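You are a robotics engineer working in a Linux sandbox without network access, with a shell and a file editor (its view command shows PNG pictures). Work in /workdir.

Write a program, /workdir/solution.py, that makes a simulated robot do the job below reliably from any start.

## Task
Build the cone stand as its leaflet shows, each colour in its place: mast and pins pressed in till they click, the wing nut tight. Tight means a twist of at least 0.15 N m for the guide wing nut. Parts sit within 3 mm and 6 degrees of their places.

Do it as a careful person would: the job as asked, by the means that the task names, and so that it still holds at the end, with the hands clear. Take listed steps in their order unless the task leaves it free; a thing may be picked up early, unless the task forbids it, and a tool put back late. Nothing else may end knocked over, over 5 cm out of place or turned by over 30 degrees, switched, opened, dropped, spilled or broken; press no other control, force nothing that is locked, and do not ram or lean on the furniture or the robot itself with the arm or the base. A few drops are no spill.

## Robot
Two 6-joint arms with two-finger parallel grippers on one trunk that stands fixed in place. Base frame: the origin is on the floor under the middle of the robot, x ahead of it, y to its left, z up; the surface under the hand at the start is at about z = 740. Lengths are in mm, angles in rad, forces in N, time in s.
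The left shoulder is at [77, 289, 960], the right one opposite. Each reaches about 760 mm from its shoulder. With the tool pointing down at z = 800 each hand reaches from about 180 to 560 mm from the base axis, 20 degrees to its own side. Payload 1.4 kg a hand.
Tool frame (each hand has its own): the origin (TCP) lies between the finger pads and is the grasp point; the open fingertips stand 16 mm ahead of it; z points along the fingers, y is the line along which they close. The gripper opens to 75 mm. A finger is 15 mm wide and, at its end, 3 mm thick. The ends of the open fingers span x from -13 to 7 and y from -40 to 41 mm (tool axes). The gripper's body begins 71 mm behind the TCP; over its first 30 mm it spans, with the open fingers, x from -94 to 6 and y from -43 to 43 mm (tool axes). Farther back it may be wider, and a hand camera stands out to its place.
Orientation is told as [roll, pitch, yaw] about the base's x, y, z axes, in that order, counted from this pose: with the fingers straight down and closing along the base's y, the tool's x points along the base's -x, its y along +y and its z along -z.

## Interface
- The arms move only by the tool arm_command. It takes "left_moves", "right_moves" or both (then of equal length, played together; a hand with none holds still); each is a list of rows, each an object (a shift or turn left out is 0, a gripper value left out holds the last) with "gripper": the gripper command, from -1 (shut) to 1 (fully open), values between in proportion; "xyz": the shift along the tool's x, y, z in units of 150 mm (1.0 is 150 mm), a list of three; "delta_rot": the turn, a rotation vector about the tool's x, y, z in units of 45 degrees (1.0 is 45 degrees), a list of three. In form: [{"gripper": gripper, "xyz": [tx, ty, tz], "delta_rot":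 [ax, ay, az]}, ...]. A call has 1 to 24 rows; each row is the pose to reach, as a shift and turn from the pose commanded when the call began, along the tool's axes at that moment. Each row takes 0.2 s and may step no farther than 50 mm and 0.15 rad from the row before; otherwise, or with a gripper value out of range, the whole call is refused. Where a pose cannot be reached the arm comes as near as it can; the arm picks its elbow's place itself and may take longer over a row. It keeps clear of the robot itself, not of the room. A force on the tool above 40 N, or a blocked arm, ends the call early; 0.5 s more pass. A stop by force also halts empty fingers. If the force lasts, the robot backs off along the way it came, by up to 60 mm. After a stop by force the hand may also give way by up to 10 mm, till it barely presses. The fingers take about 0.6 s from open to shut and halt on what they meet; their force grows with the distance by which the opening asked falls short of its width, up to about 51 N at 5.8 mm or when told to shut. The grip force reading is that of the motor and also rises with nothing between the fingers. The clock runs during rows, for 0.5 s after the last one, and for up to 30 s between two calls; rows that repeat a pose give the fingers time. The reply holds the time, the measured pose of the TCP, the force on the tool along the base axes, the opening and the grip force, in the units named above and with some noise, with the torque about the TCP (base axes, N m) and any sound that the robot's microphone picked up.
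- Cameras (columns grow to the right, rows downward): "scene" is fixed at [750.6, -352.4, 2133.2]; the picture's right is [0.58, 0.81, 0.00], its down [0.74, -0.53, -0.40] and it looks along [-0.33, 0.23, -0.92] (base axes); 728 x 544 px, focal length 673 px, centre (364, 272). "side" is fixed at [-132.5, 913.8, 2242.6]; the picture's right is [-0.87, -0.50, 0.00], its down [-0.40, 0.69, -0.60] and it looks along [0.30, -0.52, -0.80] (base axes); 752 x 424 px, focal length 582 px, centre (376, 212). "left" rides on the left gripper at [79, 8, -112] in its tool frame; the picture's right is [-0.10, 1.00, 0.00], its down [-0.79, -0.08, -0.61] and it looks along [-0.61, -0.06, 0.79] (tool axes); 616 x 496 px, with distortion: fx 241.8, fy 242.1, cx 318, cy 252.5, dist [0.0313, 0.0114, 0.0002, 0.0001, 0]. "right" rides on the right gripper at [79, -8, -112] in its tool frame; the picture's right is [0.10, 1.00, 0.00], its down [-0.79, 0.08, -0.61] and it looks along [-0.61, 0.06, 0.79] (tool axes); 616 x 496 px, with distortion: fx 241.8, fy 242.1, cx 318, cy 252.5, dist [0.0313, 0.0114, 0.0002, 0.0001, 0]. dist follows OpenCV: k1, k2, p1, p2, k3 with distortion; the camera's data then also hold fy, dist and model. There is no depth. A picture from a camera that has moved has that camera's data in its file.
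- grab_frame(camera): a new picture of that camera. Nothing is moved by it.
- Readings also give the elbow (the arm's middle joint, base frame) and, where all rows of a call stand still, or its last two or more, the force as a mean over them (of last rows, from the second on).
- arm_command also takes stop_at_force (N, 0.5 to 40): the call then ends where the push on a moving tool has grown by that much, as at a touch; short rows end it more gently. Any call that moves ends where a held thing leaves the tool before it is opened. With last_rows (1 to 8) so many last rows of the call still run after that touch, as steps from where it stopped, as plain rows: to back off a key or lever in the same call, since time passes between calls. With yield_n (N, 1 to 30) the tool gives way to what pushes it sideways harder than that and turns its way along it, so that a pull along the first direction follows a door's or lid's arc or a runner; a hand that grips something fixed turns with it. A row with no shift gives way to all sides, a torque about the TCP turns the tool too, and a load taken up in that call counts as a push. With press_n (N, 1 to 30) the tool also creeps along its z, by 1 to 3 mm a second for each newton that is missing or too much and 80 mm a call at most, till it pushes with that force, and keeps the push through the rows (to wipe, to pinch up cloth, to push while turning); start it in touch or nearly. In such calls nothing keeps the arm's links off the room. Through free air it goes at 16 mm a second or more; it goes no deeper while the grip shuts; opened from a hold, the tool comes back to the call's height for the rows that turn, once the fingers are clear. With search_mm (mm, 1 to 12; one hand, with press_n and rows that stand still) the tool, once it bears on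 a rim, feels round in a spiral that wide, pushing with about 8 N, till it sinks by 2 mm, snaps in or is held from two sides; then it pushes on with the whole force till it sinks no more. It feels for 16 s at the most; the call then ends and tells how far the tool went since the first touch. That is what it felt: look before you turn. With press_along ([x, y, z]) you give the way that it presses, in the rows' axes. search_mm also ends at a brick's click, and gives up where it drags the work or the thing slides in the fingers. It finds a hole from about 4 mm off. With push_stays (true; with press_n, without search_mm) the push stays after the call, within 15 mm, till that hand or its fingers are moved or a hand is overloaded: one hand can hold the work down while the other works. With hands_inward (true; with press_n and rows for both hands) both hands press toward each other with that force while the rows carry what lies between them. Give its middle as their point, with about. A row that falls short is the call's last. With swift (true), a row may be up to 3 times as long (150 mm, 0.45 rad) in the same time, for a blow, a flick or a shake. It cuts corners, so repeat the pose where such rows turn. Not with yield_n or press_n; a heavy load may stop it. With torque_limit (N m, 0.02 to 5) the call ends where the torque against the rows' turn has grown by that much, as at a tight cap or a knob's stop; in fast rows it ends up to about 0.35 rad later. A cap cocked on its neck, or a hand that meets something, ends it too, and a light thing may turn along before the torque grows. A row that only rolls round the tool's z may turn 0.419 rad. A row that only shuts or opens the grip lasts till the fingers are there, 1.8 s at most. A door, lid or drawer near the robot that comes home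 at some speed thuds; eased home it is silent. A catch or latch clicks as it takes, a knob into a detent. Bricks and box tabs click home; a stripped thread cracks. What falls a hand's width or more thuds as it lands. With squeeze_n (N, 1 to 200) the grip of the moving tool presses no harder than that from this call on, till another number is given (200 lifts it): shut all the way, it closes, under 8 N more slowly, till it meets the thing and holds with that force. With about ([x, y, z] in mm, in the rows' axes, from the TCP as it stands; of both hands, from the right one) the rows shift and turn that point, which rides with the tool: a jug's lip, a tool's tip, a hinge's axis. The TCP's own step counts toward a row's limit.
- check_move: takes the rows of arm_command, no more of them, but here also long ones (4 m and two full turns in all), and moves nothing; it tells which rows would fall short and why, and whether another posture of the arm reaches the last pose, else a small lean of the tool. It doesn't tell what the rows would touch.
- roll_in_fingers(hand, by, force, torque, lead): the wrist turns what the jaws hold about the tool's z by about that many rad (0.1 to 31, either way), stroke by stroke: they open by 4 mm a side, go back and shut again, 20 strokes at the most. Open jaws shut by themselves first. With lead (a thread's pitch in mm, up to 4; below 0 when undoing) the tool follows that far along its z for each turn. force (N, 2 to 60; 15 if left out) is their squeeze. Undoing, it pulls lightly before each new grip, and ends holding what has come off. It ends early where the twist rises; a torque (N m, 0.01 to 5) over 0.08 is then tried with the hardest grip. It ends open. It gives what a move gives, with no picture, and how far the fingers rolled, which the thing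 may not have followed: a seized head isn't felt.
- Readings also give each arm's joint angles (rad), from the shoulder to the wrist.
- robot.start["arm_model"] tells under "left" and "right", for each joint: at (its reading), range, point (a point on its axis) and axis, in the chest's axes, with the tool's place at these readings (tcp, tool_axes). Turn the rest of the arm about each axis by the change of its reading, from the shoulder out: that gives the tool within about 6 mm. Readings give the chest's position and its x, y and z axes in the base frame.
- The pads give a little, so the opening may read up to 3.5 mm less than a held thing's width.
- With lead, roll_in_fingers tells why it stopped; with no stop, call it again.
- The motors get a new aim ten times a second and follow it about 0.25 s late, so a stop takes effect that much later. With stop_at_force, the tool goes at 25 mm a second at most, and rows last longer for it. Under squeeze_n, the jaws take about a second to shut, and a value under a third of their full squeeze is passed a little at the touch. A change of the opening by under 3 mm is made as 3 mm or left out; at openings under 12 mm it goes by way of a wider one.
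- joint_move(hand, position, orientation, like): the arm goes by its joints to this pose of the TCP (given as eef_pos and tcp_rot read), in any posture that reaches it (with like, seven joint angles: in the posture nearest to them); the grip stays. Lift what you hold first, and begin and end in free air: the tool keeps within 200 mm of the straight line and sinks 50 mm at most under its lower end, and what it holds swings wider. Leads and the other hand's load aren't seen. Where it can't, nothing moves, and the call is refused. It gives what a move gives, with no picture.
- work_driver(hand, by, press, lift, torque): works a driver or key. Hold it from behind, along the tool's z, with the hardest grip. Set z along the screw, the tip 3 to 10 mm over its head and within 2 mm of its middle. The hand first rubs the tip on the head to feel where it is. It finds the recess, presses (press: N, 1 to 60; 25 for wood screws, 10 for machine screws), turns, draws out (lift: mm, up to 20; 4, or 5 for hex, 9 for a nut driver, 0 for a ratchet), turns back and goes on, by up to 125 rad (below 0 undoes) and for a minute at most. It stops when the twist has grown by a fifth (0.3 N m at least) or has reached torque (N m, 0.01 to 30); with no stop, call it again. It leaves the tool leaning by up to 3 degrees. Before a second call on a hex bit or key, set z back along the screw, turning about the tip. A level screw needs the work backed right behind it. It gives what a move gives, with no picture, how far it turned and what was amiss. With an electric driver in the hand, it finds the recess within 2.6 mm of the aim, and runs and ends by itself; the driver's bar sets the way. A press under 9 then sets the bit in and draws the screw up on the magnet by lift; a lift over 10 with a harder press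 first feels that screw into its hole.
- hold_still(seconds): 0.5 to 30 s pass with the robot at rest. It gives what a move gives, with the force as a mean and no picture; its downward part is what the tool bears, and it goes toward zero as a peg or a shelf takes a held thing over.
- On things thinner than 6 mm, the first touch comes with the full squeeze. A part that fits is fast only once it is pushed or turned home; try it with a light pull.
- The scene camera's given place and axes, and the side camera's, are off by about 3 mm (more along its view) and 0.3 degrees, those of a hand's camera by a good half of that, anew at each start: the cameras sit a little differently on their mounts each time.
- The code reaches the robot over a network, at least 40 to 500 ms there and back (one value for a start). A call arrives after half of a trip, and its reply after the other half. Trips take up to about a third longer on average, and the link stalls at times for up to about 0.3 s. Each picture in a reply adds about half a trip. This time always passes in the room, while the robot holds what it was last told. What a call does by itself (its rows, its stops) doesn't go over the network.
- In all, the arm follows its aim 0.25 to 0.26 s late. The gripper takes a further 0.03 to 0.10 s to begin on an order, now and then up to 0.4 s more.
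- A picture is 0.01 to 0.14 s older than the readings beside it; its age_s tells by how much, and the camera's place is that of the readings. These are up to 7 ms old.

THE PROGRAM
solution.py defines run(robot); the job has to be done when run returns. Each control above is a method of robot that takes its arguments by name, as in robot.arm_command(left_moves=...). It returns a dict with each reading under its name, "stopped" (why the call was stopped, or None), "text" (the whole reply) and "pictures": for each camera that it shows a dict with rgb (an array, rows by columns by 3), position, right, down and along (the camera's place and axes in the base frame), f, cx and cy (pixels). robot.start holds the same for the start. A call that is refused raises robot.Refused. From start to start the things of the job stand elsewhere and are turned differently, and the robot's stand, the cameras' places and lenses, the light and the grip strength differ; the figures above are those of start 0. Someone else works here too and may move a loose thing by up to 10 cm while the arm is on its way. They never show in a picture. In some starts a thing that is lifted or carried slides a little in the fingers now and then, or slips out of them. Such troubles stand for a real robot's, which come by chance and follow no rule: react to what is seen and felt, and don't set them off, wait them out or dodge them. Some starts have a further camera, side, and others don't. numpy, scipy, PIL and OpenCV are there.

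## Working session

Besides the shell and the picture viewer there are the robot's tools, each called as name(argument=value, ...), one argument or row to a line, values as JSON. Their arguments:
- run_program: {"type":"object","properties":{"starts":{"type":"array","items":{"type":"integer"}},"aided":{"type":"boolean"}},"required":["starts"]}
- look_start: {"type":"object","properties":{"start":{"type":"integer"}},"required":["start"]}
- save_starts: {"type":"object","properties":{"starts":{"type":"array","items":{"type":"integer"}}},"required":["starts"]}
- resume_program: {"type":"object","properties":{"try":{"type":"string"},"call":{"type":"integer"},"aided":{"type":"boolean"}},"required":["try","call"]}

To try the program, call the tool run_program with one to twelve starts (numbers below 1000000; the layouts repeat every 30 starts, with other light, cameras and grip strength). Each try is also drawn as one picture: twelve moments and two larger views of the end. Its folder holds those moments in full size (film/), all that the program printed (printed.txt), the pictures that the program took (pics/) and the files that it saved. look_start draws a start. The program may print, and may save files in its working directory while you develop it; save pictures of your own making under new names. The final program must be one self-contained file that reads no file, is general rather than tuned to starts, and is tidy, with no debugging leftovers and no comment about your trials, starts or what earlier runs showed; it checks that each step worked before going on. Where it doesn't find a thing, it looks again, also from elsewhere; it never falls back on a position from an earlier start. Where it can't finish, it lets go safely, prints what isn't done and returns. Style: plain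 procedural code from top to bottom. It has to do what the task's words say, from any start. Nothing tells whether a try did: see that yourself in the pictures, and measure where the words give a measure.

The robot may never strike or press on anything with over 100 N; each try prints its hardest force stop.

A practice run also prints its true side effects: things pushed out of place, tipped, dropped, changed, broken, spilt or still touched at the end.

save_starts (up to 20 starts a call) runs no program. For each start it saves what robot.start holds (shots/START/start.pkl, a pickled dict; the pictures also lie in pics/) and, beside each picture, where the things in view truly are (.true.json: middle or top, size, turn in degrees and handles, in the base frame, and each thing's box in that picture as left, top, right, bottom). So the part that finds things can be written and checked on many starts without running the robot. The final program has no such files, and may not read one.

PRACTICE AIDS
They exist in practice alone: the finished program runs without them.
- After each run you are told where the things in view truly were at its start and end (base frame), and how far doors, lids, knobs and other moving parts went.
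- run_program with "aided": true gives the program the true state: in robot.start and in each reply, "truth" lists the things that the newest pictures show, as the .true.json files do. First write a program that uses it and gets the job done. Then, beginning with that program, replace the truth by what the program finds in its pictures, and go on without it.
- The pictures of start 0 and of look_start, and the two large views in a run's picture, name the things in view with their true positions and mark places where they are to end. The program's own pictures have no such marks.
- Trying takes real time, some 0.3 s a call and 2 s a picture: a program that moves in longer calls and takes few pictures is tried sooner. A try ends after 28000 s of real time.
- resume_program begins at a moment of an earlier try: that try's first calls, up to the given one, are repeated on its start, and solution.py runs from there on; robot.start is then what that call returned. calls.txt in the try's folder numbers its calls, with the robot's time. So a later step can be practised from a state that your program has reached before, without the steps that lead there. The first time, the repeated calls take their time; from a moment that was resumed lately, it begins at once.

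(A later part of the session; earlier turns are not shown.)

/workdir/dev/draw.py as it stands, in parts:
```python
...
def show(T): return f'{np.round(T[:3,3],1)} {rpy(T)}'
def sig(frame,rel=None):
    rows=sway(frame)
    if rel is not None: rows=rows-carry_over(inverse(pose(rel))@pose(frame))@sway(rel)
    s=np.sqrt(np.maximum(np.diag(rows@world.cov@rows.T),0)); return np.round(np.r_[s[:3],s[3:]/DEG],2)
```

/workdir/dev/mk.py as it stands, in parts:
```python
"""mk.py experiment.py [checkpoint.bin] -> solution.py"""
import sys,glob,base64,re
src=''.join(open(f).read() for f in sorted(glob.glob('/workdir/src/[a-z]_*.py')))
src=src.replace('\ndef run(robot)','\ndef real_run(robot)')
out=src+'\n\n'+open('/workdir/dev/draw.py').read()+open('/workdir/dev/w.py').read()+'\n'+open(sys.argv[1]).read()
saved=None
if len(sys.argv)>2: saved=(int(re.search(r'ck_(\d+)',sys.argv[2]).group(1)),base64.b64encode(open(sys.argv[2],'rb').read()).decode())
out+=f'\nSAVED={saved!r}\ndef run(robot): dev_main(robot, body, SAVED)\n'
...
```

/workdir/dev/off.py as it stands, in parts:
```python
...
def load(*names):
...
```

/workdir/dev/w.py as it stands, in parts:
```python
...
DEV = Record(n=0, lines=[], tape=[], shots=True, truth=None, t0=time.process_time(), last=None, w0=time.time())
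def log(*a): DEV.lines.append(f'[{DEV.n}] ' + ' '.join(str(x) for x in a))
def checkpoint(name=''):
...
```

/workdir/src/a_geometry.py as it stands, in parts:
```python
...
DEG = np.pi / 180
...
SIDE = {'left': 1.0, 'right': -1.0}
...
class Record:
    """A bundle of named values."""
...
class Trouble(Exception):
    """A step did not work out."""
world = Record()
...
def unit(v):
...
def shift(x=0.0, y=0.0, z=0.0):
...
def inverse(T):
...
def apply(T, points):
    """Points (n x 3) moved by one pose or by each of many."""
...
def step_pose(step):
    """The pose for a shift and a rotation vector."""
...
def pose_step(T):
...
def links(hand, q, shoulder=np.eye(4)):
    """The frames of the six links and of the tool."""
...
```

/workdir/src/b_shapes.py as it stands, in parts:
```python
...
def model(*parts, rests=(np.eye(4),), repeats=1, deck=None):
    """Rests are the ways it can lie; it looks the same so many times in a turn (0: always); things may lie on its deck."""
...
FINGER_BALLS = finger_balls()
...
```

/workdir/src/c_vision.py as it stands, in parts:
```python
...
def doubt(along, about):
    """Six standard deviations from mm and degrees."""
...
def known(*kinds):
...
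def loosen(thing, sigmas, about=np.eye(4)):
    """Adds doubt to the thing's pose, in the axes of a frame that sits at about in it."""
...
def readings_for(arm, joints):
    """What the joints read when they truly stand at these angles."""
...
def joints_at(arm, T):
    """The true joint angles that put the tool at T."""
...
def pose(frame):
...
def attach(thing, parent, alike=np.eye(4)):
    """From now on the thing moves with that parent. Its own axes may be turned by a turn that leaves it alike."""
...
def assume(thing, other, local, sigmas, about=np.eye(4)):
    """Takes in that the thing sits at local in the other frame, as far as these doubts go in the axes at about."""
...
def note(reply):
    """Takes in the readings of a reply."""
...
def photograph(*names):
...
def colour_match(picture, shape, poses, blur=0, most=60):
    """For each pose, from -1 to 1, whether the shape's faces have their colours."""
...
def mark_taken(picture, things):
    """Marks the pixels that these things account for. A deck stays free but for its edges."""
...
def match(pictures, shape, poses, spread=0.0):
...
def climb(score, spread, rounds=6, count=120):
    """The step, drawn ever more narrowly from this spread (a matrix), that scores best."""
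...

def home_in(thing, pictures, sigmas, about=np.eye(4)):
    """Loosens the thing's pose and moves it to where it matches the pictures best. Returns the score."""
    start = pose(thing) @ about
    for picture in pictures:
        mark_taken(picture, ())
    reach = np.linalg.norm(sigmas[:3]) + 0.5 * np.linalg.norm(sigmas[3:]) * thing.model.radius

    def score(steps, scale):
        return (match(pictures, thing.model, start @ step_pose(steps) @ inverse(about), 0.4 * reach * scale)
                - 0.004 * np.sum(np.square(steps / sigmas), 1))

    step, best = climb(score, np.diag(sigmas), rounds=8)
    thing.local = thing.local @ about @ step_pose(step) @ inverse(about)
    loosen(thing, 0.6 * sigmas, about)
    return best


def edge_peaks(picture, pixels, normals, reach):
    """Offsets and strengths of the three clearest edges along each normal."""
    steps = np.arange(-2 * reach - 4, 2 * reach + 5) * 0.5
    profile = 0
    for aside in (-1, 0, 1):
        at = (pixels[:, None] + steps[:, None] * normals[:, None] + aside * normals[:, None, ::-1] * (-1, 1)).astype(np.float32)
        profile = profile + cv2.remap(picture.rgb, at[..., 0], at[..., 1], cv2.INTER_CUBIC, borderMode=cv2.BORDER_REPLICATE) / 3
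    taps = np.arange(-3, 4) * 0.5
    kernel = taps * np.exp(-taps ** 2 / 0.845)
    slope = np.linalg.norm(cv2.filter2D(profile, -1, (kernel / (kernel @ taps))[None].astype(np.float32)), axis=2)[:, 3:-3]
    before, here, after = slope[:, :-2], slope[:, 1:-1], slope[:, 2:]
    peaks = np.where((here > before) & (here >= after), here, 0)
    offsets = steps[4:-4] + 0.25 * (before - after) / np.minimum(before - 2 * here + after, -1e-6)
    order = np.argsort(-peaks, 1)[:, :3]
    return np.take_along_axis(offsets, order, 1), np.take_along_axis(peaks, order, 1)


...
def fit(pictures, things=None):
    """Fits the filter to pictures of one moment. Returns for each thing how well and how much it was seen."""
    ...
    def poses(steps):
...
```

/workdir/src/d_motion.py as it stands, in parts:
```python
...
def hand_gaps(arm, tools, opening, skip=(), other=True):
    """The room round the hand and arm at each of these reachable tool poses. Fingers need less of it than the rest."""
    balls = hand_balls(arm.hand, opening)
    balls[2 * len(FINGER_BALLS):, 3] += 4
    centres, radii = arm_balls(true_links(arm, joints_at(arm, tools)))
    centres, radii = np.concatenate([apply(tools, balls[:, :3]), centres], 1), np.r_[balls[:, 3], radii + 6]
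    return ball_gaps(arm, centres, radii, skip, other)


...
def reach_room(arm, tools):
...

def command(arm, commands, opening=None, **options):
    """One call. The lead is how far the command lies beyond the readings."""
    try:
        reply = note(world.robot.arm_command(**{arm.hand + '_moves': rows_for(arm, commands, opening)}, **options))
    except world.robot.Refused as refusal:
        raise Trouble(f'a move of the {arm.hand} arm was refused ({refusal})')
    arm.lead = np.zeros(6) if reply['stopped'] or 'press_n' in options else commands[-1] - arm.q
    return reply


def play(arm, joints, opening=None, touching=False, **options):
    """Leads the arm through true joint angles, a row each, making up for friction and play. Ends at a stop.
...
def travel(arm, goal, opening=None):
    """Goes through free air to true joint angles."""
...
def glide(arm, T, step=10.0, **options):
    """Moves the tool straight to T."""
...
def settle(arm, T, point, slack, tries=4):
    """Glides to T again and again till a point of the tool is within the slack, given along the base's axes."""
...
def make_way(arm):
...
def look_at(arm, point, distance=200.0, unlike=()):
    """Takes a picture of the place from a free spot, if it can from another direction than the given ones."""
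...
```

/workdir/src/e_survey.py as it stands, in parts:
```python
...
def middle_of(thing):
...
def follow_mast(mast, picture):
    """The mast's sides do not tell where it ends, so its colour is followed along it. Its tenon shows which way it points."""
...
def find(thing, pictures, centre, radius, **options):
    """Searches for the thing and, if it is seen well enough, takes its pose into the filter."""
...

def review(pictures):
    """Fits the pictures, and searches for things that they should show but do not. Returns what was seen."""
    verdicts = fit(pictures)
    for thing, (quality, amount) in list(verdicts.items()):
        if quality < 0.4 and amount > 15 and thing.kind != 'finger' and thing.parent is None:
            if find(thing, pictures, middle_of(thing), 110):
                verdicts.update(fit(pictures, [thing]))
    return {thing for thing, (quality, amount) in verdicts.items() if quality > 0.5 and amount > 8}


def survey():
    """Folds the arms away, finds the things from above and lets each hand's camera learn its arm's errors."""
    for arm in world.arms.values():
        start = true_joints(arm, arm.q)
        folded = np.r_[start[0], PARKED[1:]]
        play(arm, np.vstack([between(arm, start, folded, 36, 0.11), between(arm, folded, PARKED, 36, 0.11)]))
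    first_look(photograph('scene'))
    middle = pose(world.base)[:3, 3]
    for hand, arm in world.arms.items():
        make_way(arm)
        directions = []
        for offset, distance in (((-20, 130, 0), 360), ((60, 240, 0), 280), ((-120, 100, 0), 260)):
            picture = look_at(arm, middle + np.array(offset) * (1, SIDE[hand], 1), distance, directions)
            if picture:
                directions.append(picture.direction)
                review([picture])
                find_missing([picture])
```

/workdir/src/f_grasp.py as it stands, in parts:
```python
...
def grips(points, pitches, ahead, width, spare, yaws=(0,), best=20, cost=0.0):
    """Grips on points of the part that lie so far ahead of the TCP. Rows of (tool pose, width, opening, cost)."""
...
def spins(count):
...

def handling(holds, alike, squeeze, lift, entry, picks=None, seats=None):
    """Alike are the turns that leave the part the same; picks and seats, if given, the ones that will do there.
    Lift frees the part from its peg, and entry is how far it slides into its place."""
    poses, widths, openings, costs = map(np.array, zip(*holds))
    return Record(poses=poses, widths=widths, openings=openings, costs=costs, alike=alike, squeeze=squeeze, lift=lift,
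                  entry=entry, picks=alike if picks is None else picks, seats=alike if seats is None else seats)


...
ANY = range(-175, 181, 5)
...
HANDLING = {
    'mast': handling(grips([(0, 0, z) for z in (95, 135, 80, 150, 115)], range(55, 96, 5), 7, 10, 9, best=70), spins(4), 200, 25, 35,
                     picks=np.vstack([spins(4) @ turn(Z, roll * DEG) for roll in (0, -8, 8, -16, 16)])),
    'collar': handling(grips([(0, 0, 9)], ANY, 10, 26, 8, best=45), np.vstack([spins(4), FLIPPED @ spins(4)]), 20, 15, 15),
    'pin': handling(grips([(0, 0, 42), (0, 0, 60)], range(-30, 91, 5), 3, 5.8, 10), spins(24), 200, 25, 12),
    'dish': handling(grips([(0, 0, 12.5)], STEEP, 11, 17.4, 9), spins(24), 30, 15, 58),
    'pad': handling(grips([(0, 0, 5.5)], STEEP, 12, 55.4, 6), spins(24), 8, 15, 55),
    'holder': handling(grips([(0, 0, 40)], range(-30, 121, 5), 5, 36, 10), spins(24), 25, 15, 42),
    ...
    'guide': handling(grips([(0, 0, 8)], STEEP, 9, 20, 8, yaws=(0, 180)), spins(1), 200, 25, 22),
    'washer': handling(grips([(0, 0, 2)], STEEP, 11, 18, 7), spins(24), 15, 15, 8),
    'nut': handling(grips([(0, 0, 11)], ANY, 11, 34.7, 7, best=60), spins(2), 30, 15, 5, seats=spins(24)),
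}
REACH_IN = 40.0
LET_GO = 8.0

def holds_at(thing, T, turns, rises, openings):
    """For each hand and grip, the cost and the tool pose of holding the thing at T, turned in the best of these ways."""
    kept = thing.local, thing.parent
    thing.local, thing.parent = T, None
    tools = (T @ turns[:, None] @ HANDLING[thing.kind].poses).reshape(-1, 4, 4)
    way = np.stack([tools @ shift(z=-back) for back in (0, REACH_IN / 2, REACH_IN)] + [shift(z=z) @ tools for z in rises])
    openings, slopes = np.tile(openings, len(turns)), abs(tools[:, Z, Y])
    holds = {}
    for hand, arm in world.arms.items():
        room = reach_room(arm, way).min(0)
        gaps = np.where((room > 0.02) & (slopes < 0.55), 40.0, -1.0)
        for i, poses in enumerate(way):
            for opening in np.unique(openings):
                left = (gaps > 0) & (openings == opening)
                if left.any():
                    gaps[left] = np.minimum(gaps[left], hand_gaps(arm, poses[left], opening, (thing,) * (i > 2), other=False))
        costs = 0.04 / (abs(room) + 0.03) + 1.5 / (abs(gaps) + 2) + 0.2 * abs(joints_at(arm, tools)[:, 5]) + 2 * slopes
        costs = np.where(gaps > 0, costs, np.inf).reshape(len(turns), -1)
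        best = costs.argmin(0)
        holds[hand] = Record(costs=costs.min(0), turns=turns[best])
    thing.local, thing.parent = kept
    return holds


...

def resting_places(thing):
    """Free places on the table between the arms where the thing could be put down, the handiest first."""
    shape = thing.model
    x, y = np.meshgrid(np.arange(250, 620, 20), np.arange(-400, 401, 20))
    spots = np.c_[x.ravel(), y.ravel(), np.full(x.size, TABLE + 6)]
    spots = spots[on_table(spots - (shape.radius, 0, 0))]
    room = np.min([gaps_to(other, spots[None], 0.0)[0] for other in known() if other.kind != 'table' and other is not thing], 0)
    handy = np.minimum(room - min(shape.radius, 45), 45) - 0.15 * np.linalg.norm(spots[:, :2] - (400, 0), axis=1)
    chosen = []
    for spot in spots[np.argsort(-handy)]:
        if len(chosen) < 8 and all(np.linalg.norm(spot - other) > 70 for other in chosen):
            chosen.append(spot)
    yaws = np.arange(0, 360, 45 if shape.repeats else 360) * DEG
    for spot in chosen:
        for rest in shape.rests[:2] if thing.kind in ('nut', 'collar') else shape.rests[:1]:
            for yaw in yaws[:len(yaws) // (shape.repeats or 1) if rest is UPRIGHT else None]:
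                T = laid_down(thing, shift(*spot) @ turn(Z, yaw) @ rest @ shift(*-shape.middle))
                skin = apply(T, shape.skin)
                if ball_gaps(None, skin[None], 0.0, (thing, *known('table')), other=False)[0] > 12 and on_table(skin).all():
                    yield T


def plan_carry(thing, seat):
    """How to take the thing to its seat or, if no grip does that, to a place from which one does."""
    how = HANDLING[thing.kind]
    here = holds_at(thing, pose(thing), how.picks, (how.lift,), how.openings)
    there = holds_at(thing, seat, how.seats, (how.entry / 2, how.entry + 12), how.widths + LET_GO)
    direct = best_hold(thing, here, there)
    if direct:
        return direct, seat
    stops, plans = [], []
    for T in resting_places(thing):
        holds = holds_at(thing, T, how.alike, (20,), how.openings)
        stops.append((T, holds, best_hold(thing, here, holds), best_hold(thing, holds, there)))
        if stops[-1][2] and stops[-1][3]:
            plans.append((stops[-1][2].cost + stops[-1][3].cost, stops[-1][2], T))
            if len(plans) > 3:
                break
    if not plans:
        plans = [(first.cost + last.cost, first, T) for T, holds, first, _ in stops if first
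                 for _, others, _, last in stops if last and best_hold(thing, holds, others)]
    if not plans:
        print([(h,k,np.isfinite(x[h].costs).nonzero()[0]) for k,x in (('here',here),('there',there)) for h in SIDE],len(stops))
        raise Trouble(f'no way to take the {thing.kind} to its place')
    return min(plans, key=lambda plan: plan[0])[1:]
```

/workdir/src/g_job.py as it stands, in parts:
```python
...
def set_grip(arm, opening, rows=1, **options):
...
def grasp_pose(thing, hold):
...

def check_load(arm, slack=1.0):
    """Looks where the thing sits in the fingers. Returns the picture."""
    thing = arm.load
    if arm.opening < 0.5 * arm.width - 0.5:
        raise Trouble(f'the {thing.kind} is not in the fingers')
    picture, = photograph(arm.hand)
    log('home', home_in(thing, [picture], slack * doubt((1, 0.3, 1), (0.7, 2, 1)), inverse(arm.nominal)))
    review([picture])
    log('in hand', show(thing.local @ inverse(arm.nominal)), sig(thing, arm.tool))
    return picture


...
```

View /tmp/m.png

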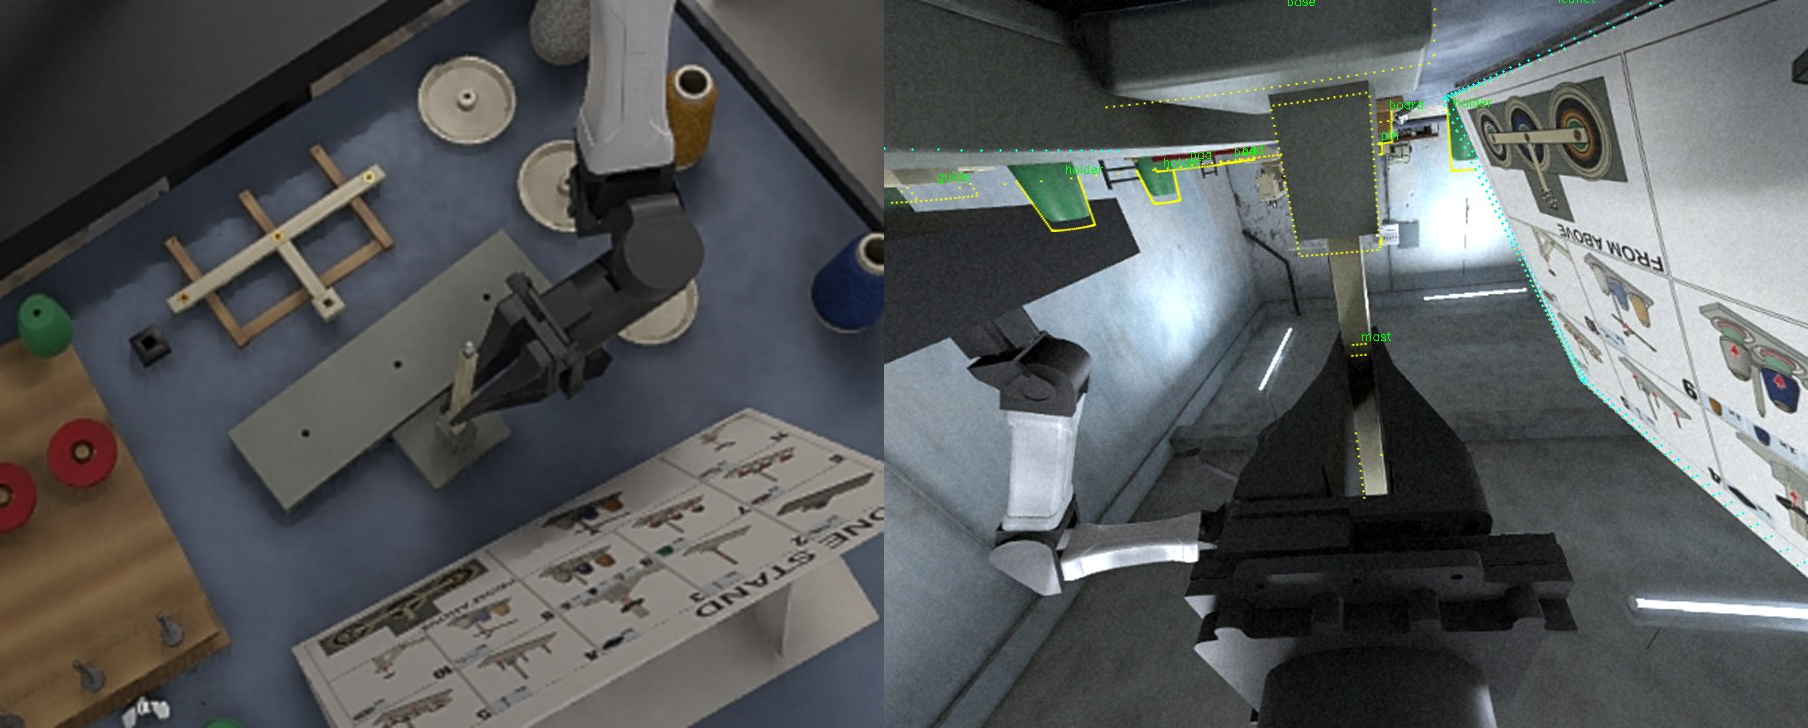

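```bash
cd /workdir; cat > /tmp/e.py <<'E'
import sys; sys.path.insert(0,'/workdir/dev'); from sub import sub
def cut(p,a,b,new):
    s=open(p).read(); i=s.index(a); j=s.index(b,i) if b else len(s); open(p,'w').write(s[:i]+new+s[j:])
cut('/workdir/src/c_vision.py','def home_in(','def edge_peaks','''def home_in(thing, pictures, sigmas, about=np.eye(4)):
    """If the thing matches the pictures clearly better close by, moves it there and loosens its pose."""
    start = pose(thing) @ about
    for picture in pictures:
        mark_taken(picture, ())
    reach = np.linalg.norm(sigmas[:3]) + 0.5 * np.linalg.norm(sigmas[3:]) * thing.model.radius

    def score(steps, scale):
        return (match(pictures, thing.model, start @ step_pose(steps) @ inverse(about), 0.4 * reach * scale)
                - 0.004 * np.sum(np.square(steps / (sigmas + 1e-9)), 1))

    step, best = climb(score, np.diag(sigmas), rounds=8)
    gain = best - score(np.zeros((1, 6)), 0.06)[0]
    log('  home', thing.kind, '%.2f gain %.2f' % (best, gain), step / doubt(1, 1))
    if gain > 0.08:
        thing.local = thing.local @ about @ step_pose(step) @ inverse(about)
        loosen(thing, 0.6 * sigmas, about)


''')
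cut('/workdir/src/e_survey.py','def review(','def survey','''def review(pictures):
    """Fits the pictures, and searches for things that are not where they should show. Returns what was seen."""
    verdicts = fit(pictures)
    for thing, (quality, amount) in list(verdicts.items()):
        if quality > 0.55 or amount < 15 or thing.kind == 'finger' or thing.parent is not None:
            continue
        mark_taken(pictures[-1], ())
        if quality > 0.4 or colour_match(pictures[-1], thing.model, pose(thing)[None])[0] > -0.2:
            loosen(thing, doubt((1, 1, 0), (0, 0, 50 / thing.model.radius)))
        elif find(thing, pictures, middle_of(thing), 110):
            verdicts.update(fit(pictures, [thing]))
    return {thing for thing, (quality, amount) in verdicts.items() if quality > 0.45 and amount > 8}


''')
p='/workdir/src/f_grasp.py'
cut(p,'def holds_at(','def resting_places','''def holds_at(arm, thing, T, turns, rises, poses, openings):
    """For each of these grips, the cost of holding the thing at T and above it, turned in the best of these ways."""
    kept = thing.local, thing.parent
    thing.local, thing.parent = T, None
    tools = (T @ turns[:, None] @ poses).reshape(-1, 4, 4)
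    way = np.stack([tools @ shift(z=-back) for back in (0, REACH_IN / 2, REACH_IN)] + [shift(z=z) @ tools for z in rises])
    openings, slopes = np.tile(openings, len(turns)), abs(tools[:, Z, Y])
    room = reach_room(arm, way).min(0)
    gaps = np.where((room > 0.02) & (slopes < 0.55), 40.0, -1.0)
    for i, tried in enumerate(way):
        for opening in np.unique(openings):
            left = (gaps > 0) & (openings == opening)
            if left.any():
                gaps[left] = np.minimum(gaps[left], hand_gaps(arm, tried[left], opening, (thing,) * (i > 2), other=False))
    thing.local, thing.parent = kept
    costs = 0.04 / (abs(room) + 0.03) + 1.5 / (abs(gaps) + 2) + 0.2 * abs(joints_at(arm, tools)[:, 5]) + 2 * slopes
    costs = np.where(gaps > 0, costs, np.inf).reshape(len(turns), -1)
    return Record(costs=costs.min(0), turns=turns[costs.argmin(0)])


def all_holds(thing, T, turns, rises, openings):
    return {hand: holds_at(arm, thing, T, turns, rises, HANDLING[thing.kind].poses, openings) for hand, arm in world.arms.items()}


def best_hold(thing, here, there):
    """The cheapest hand and grip that will do at both places, or None."""
    choices = [(here[hand].costs + there[hand].costs + HANDLING[thing.kind].costs, hand) for hand in SIDE]
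    costs, hand = min(choices, key=lambda choice: choice[0].min())
    i = costs.argmin()
    if np.isfinite(costs[i]):
        return Record(cost=costs[i], arm=world.arms[hand], grip=i, pick=here[hand].turns[i])
    return None


''')
sub('f',"here = holds_at(","here = all_holds(","there = holds_at(","there = all_holds(","holds = holds_at(thing, T, how.alike","holds = all_holds(thing, T, how.alike",
"        print([(h,k,np.isfinite(x[h].costs).nonzero()[0]) for k,x in (('here',here),('there',there)) for h in SIDE],len(stops))\n","",
"grips([(0, 0, 11)], ANY, 11, 34.7, 7, best=60)","grips([(0, 0, 12.5)], ANY, 10, 34.7, 7, yaws=(90,), best=45)",
"for z in (95, 135, 80, 150, 115)], range(55, 96, 5), 7, 10, 9, best=70)","for z in (100, 115, 135, 150)], range(55, 96, 5), 7, 10, 9, best=60)")
sub('d',"balls[2 * len(FINGER_BALLS):, 3] += 4","balls[2 * len(FINGER_BALLS):, 3] += 5",
"""else commands[-1] - arm.q
    return reply
""","""else commands[-1] - arm.q
    if arm.load and arm.opening < 0.4 * arm.width:
        lose_load(arm)
    return reply
""",'''def command(''','''def lose_load(arm):
    thing, arm.load = arm.load, None
    thing.last_seen = pose(thing)[:3, 3]
    thing.local = thing.parent = None
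    raise Trouble(f'the {thing.kind} is not in the fingers')


def command(''')
cut('/workdir/src/g_job.py','def check_load',None,'''def check_load(arm):
    """Looks where the thing sits in the fingers, in which it may have slid, and at what lies round it."""
    thing = arm.load
    picture, = photograph(arm.hand)
    loosen(thing, doubt((0.25, 0.1, 0.25), (0.1, 0.3, 0.2)), inverse(arm.nominal))
    home_in(thing, [picture], doubt((3, 0.3, 3), (1, 5, 2)), inverse(arm.nominal))
    review([picture])
    log('in hand', show(thing.local @ inverse(arm.nominal)), sig(thing, arm.tool))
    return picture


def pick_up(thing, hold):
    arm, how = hold.arm, HANDLING[thing.kind]
    world.work = thing
    make_way(arm)
    arm.opening = opening = how.openings[hold.grip]
    planned = grasp_pose(thing, hold)
    travel(arm, joints_at(arm, planned @ shift(z=-REACH_IN)), opening)
    for back in (14, 2):
        picture, = photograph(arm.hand)
        seen = review([picture])
        if thing.kind == 'mast':
            follow_mast(thing, picture)
        log('moved', show(inverse(planned) @ grasp_pose(thing, hold)), sig(thing, arm.tool))
        if thing not in seen or np.linalg.norm(pose_step(inverse(planned) @ grasp_pose(thing, hold)) / doubt(8, 10)) > 1:
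            raise Trouble(f'the {thing.kind} is not where it was')
        glide(arm, grasp_pose(thing, hold) @ shift(z=-back))
    settle(arm, grasp_pose(thing, hold), np.zeros(3), np.array([1.8, 1.8, how.leeway]))
    arm.width, arm.nominal = how.widths[hold.grip], inverse(how.poses[hold.grip])
    log('off', show(inverse(grasp_pose(thing, hold)) @ pose(arm.tool)))
    set_grip(arm, 0, squeeze_n=how.squeeze)
    arm.load = thing
    attach(thing, arm.tool, hold.pick)
    loosen(thing, doubt((0.4, 3, 0.4), (5, 0.5, 3)), inverse(arm.nominal))
    glide(arm, shift(z=how.lift) @ pose(arm.tool), 5)
    assume(thing, arm.tool, arm.nominal, doubt((50, 0.3, 50), (0.7, 90, 1)), inverse(arm.nominal))
    check_load(arm)


# ---------------------------------------------------------------- putting in place

def press(arm, force, rows=3, **options):
    """Pushes straight down."""
    here = pose(arm.tool)
    way = np.diff(links(arm.hand, readings_for(arm, joints_at(arm, np.array([here, shift(z=-10) @ here]))))[6][:, :3, 3], axis=0)[0]
    down = unit(way @ links(arm.hand, arm.q + arm.lead)[6][:3, :3])
    return set_grip(arm, None, rows, press_n=force, press_along=down.tolist(), **options)


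def seat_pose(seat):
    return pose(seat.parent) @ seat.local


def tool_over(arm, seat, height):
    """The tool's pose that holds its load so high over the seat."""
    return seat_pose(seat) @ shift(z=height) @ inverse(arm.load.local)


def offset_from(seat, thing):
    return (inverse(seat_pose(seat)) @ pose(thing))[:3, 3]


def turned_seat(arm, seat, turns, rises):
    """The seat, turned to suit the way the load truly sits in the fingers."""
    thing = arm.load
    holds = holds_at(arm, thing, seat_pose(seat), turns, rises, inverse(thing.local)[None], [arm.width + LET_GO])
    if np.isinf(holds.costs[0]):
        raise Trouble(f'the {thing.kind} sits badly in the fingers')
    return Record(parent=seat.parent, local=seat.local @ holds.turns[0])


def hover(arm, seat, height):
    """Brings the load over its seat, and down to just above that height."""
    tip = apply(arm.load.local, np.array([[0, 0, arm.load.model.skin[:, Z].min()]]))[0]
    travel(arm, joints_at(arm, tool_over(arm, seat, height + 20)))
    for above in (6, 4):
        check_load(arm)
        log('rel', show(inverse(seat_pose(seat)) @ pose(arm.load)), sig(arm.load, seat.parent))
        settle(arm, tool_over(arm, seat, height + above), tip, np.array([1.0, 1.0, 3.0]))


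def let_go(arm, parent=None):
    """Opens the fingers and draws them back."""
    thing, arm.load = arm.load, None
    attach(thing, parent)
    set_grip(arm, arm.width + LET_GO)
    glide(arm, pose(arm.tool) @ shift(z=-REACH_IN), 7)
    return thing
''')
sub('f',"def handling(holds, alike, squeeze, lift, entry, picks=None, seats=None):","def handling(holds, alike, squeeze, lift, entry, leeway=2.0, picks=None, seats=None):","                  entry=entry, picks","                  entry=entry, leeway=leeway, picks","spins(24), 15, 15, 8)","spins(24), 15, 15, 8, leeway=1.0)","spins(24), 8, 15, 55)","spins(24), 8, 15, 55, leeway=1.2)")
E
python3 /tmp/e.py
cat > dev/x4.py <<'E'
def take(thing,seat):
    how=HANDLING[thing.kind]
    for i in range(3):
        hold,T=plan_carry(thing,seat_pose(seat)); log('PLAN',thing.kind,hold.arm.hand,hold.grip,'%.1f'%hold.cost,show(grasp_pose(thing,hold)),'direct' if np.allclose(T,seat_pose(seat)) else 'REGRASP')
        try: pick_up(thing,hold); break
        except Trouble as e: log('TROUBLE',e)
    return hold.arm,turned_seat(hold.arm,seat,how.seats,(how.entry/2,how.entry+12))
def rel(name,seat,thing): log(name,'rel',show(inverse(seat_pose(seat))@pose(thing)))
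def body(robot):
    for a in world.arms.values(): a.lead=np.clip(a.lead,-.4*DEG,.4*DEG)
    mast,=known('mast'); mast.local=mast.local@shift(z=13); loosen(mast,doubt((0,0,2),0))
    arm,seat=take(mast,Record(parent=world.base,local=shift(75,0,10)))
    hover(arm,seat,35); checkpoint('above')
    glide(arm,tool_over(arm,seat,25),4,touching=True); rel('in',seat,mast)
    if offset_from(seat,mast)[Z]>30: press(arm,12,search_mm=5); rel('search',seat,mast)
    else: glide(arm,tool_over(arm,seat,4),6,touching=True); rel('down',seat,mast)
    press(arm,28,rows=12); rel('press',seat,mast)
    robot.hold_still(seconds=0.5); note(DEV.last); rel('rest',seat,mast)
    let_go(arm,world.base); loosen(mast,doubt((1,1,2),1)); review(photograph(arm.hand)); rel('seen',seat,mast)
    p=look_at(arm,apply(pose(mast),np.array([[0,0,200.]]))[0],200); review([p]); rel('seen',seat,mast); log(sig(mast,world.base))
    checkpoint('mast')
E
python3 dev/mk.py dev/x4.py runs/016_start0/ck_0021.bin
```

```text
Traceback (most recent call last):
  File "/tmp/e.py", line 75, in <module>
    sub('f',"here = holds_at(","here = all_holds(","there = holds_at(","there = all_holds(","holds = holds_at(thing, T, how.alike","holds = all_holds(thing, T, how.alike",
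    ~~~^^^^^^^^^^^^^^^^^^^^^^^^^^^^^^^^^^^^^^^^^^^^^^^^^^^^^^^^^^^^^^^^^^^^^^^^^^^^^^^^^^^^^^^^^^^^^^^^^^^^^^^^^^^^^^^^^^^^^^^^^^^^^^^^^^^^^^^^^^^^^^^^^^^^^^^^^^^^^^^^^^^^
    "        print([(h,k,np.isfinite(x[h].costs).nonzero()[0]) for k,x in (('here',here),('there',there)) for h in SIDE],len(stops))\n","",
    ^^^^^^^^^^^^^^^^^^^^^^^^^^^^^^^^^^^^^^^^^^^^^^^^^^^^^^^^^^^^^^^^^^^^^^^^^^^^^^^^^^^^^^^^^^^^^^^^^^^^^^^^^^^^^^^^^^^^^^^^^^^^^^^^^^^^^^^
    "grips([(0, 0, 11)], ANY, 11, 34.7, 7, best=60)","grips([(0, 0, 12.5)], ANY, 10, 34.7, 7, yaws=(90,), best=45)",
    ^^^^^^^^^^^^^^^^^^^^^^^^^^^^^^^^^^^^^^^^^^^^^^^^^^^^^^^^^^^^^^^^^^^^^^^^^^^^^^^^^^^^^^^^^^^^^^^^^^^^^^^^^^^^^^^^
    "for z in (95, 135, 80, 150, 115)], range(55, 96, 5), 7, 10, 9, best=70)","for z in (100, 115, 135, 150)], range(55, 96, 5), 7, 10, 9, best=60)")
    ^^^^^^^^^^^^^^^^^^^^^^^^^^^^^^^^^^^^^^^^^^^^^^^^^^^^^^^^^^^^^^^^^^^^^^^^^^^^^^^^^^^^^^^^^^^^^^^^^^^^^^^^^^^^^^^^^^^^^^^^^^^^^^^^^^^^^^^^^^^^^^^^^
  File "/workdir/dev/sub.py", line 5, in sub
    assert s.count(a)==1,(p,a,s.count(a)); s=s.replace(a,b)
           ^^^^^^^^^^^^^
AssertionError: ('/workdir/src/f_grasp.py', 'here = holds_at(', 2)
```

resume_program(
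  try="016_start0",
  call=21,
)

```text
start 0: the program ran to its end; ended at 83 s after 0 calls; force stops 0; side effects: none; picture: runs/018_start0/film.png
truly, at the start (base frame, mm): stand base middle [431.0, -78.0, 762.0], turned -87.0 degrees; cone dish middle [235.0, 117.0, 748.0], turned 106.0 degrees; felt pad middle [313.0, -329.0, 760.0], turned 175.0 degrees; cone holder middle [568.0, -363.0, 765.0], turned -36.0 degrees; topstitch cone middle [370.0, 242.0, 798.0], turned -61.0 degrees; cone dish middle [352.0, 139.0, 748.0], turned -178.0 degrees; felt pad middle [307.0, -401.0, 760.0], turned 175.0 degrees; cone holder middle [205.0, -298.0, 773.0], turned -157.0 degrees; topstitch cone middle [570.0, 265.0, 798.0], turned -121.0 degrees; cone dish middle [471.0, 130.0, 748.0], turned 180.0 degrees; felt pad middle [300.0, -472.0, 760.0], turned 175.0 degrees; cone holder middle [201.0, -472.0, 773.0], turned 108.0 degrees; topstitch cone middle [231.0, 228.0, 798.0], turned 128.0 degrees; mast collar middle [264.0, -235.0, 747.0], turned -93.0 degrees; thread guide middle [289.0, -95.0, 758.0], turned -90.0 degrees; brass washer middle [227.0, -393.0, 758.0], turned 175.0 degrees
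truly, at the end (base frame, mm): stand base middle [431.0, -78.0, 762.0], turned -87.0 degrees; cone dish middle [235.0, 117.0, 748.0], turned 106.0 degrees; felt pad middle [313.0, -329.0, 760.0], turned 175.0 degrees; cone holder middle [568.0, -363.0, 765.0], turned -36.0 degrees; topstitch cone middle [370.0, 242.0, 798.0], turned -61.0 degrees; cone dish middle [352.0, 139.0, 748.0], turned -178.0 degrees; felt pad middle [307.0, -401.0, 760.0], turned 175.0 degrees; cone holder middle [205.0, -298.0, 773.0], turned -157.0 degrees; topstitch cone middle [570.0, 265.0, 798.0], turned -121.0 degrees; cone dish middle [471.0, 130.0, 748.0], turned 180.0 degrees; felt pad middle [300.0, -472.0, 760.0], turned 175.0 degrees; cone holder middle [201.0, -472.0, 773.0], turned 108.0 degrees; topstitch cone middle [231.0, 228.0, 798.0], turned 128.0 degrees; mast collar middle [264.0, -235.0, 747.0], turned -93.0 degrees; thread guide middle [289.0, -95.0, 758.0], turned -90.0 degrees; brass washer middle [227.0, -393.0, 758.0], turned 175.0 degrees
Traceback (most recent call last):
  File "solution.py", line 1715, in dev_main
    body(spy)
    ~~~~^^^^^
  File "solution.py", line 1735, in body
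    arm,seat=take(mast,Record(parent=world.base,local=shift(75,0,10)))
             ~~~~^^^^^^^^^^^^^^^^^^^^^^^^^^^^^^^^^^^^^^^^^^^^^^^^^^^^^
  File "solution.py", line 1727, in take
    hold,T=plan_carry(thing,seat_pose(seat)); log('PLAN',thing.kind,hold.arm.hand,hold.grip,'%.1f'%hold.cost,show(grasp_pose(thing,hold)),'direct' if np.allclose(T,seat_pose(seat)) else 'REGRASP')
                            ^^^^^^^^^
NameError: name 'seat_pose' is not defined. Did you mean: 'step_pose'?
```

```bash
cd /workdir; cut -c1-300 runs/018*/log.txt
```

```text
[21] Traceback (most recent call last):
  File "solution.py", line 1715, in dev_main
    body(spy)
    ~~~~^^^^^
  File "solution.py", line 1735, in body
    arm,seat=take(mast,Record(parent=world.base,local=shift(75,0,10)))
             ~~~~^^^^^^^^^^^^^^^^^^^^^^^^^^^^^^^^^^^^^^^^^^^^^^^^^^^^^
  File "solution.py", line 1727, in take
    hold,T=plan_carry(thing,seat_pose(seat)); log('PLAN',thing.kind,hold.arm.hand,hold.grip,'%.1f'%hold.cost,show(grasp_pose(thing,hold)),'direct' if np.allclose(T,seat_pose(seat)) else 'REGRASP')
                            ^^^^^^^^^
NameError: name 'seat_pose' is not defined. Did you mean: 'step_pose'?

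[21] CHECKPOINT end cpu 0 wall 107
```

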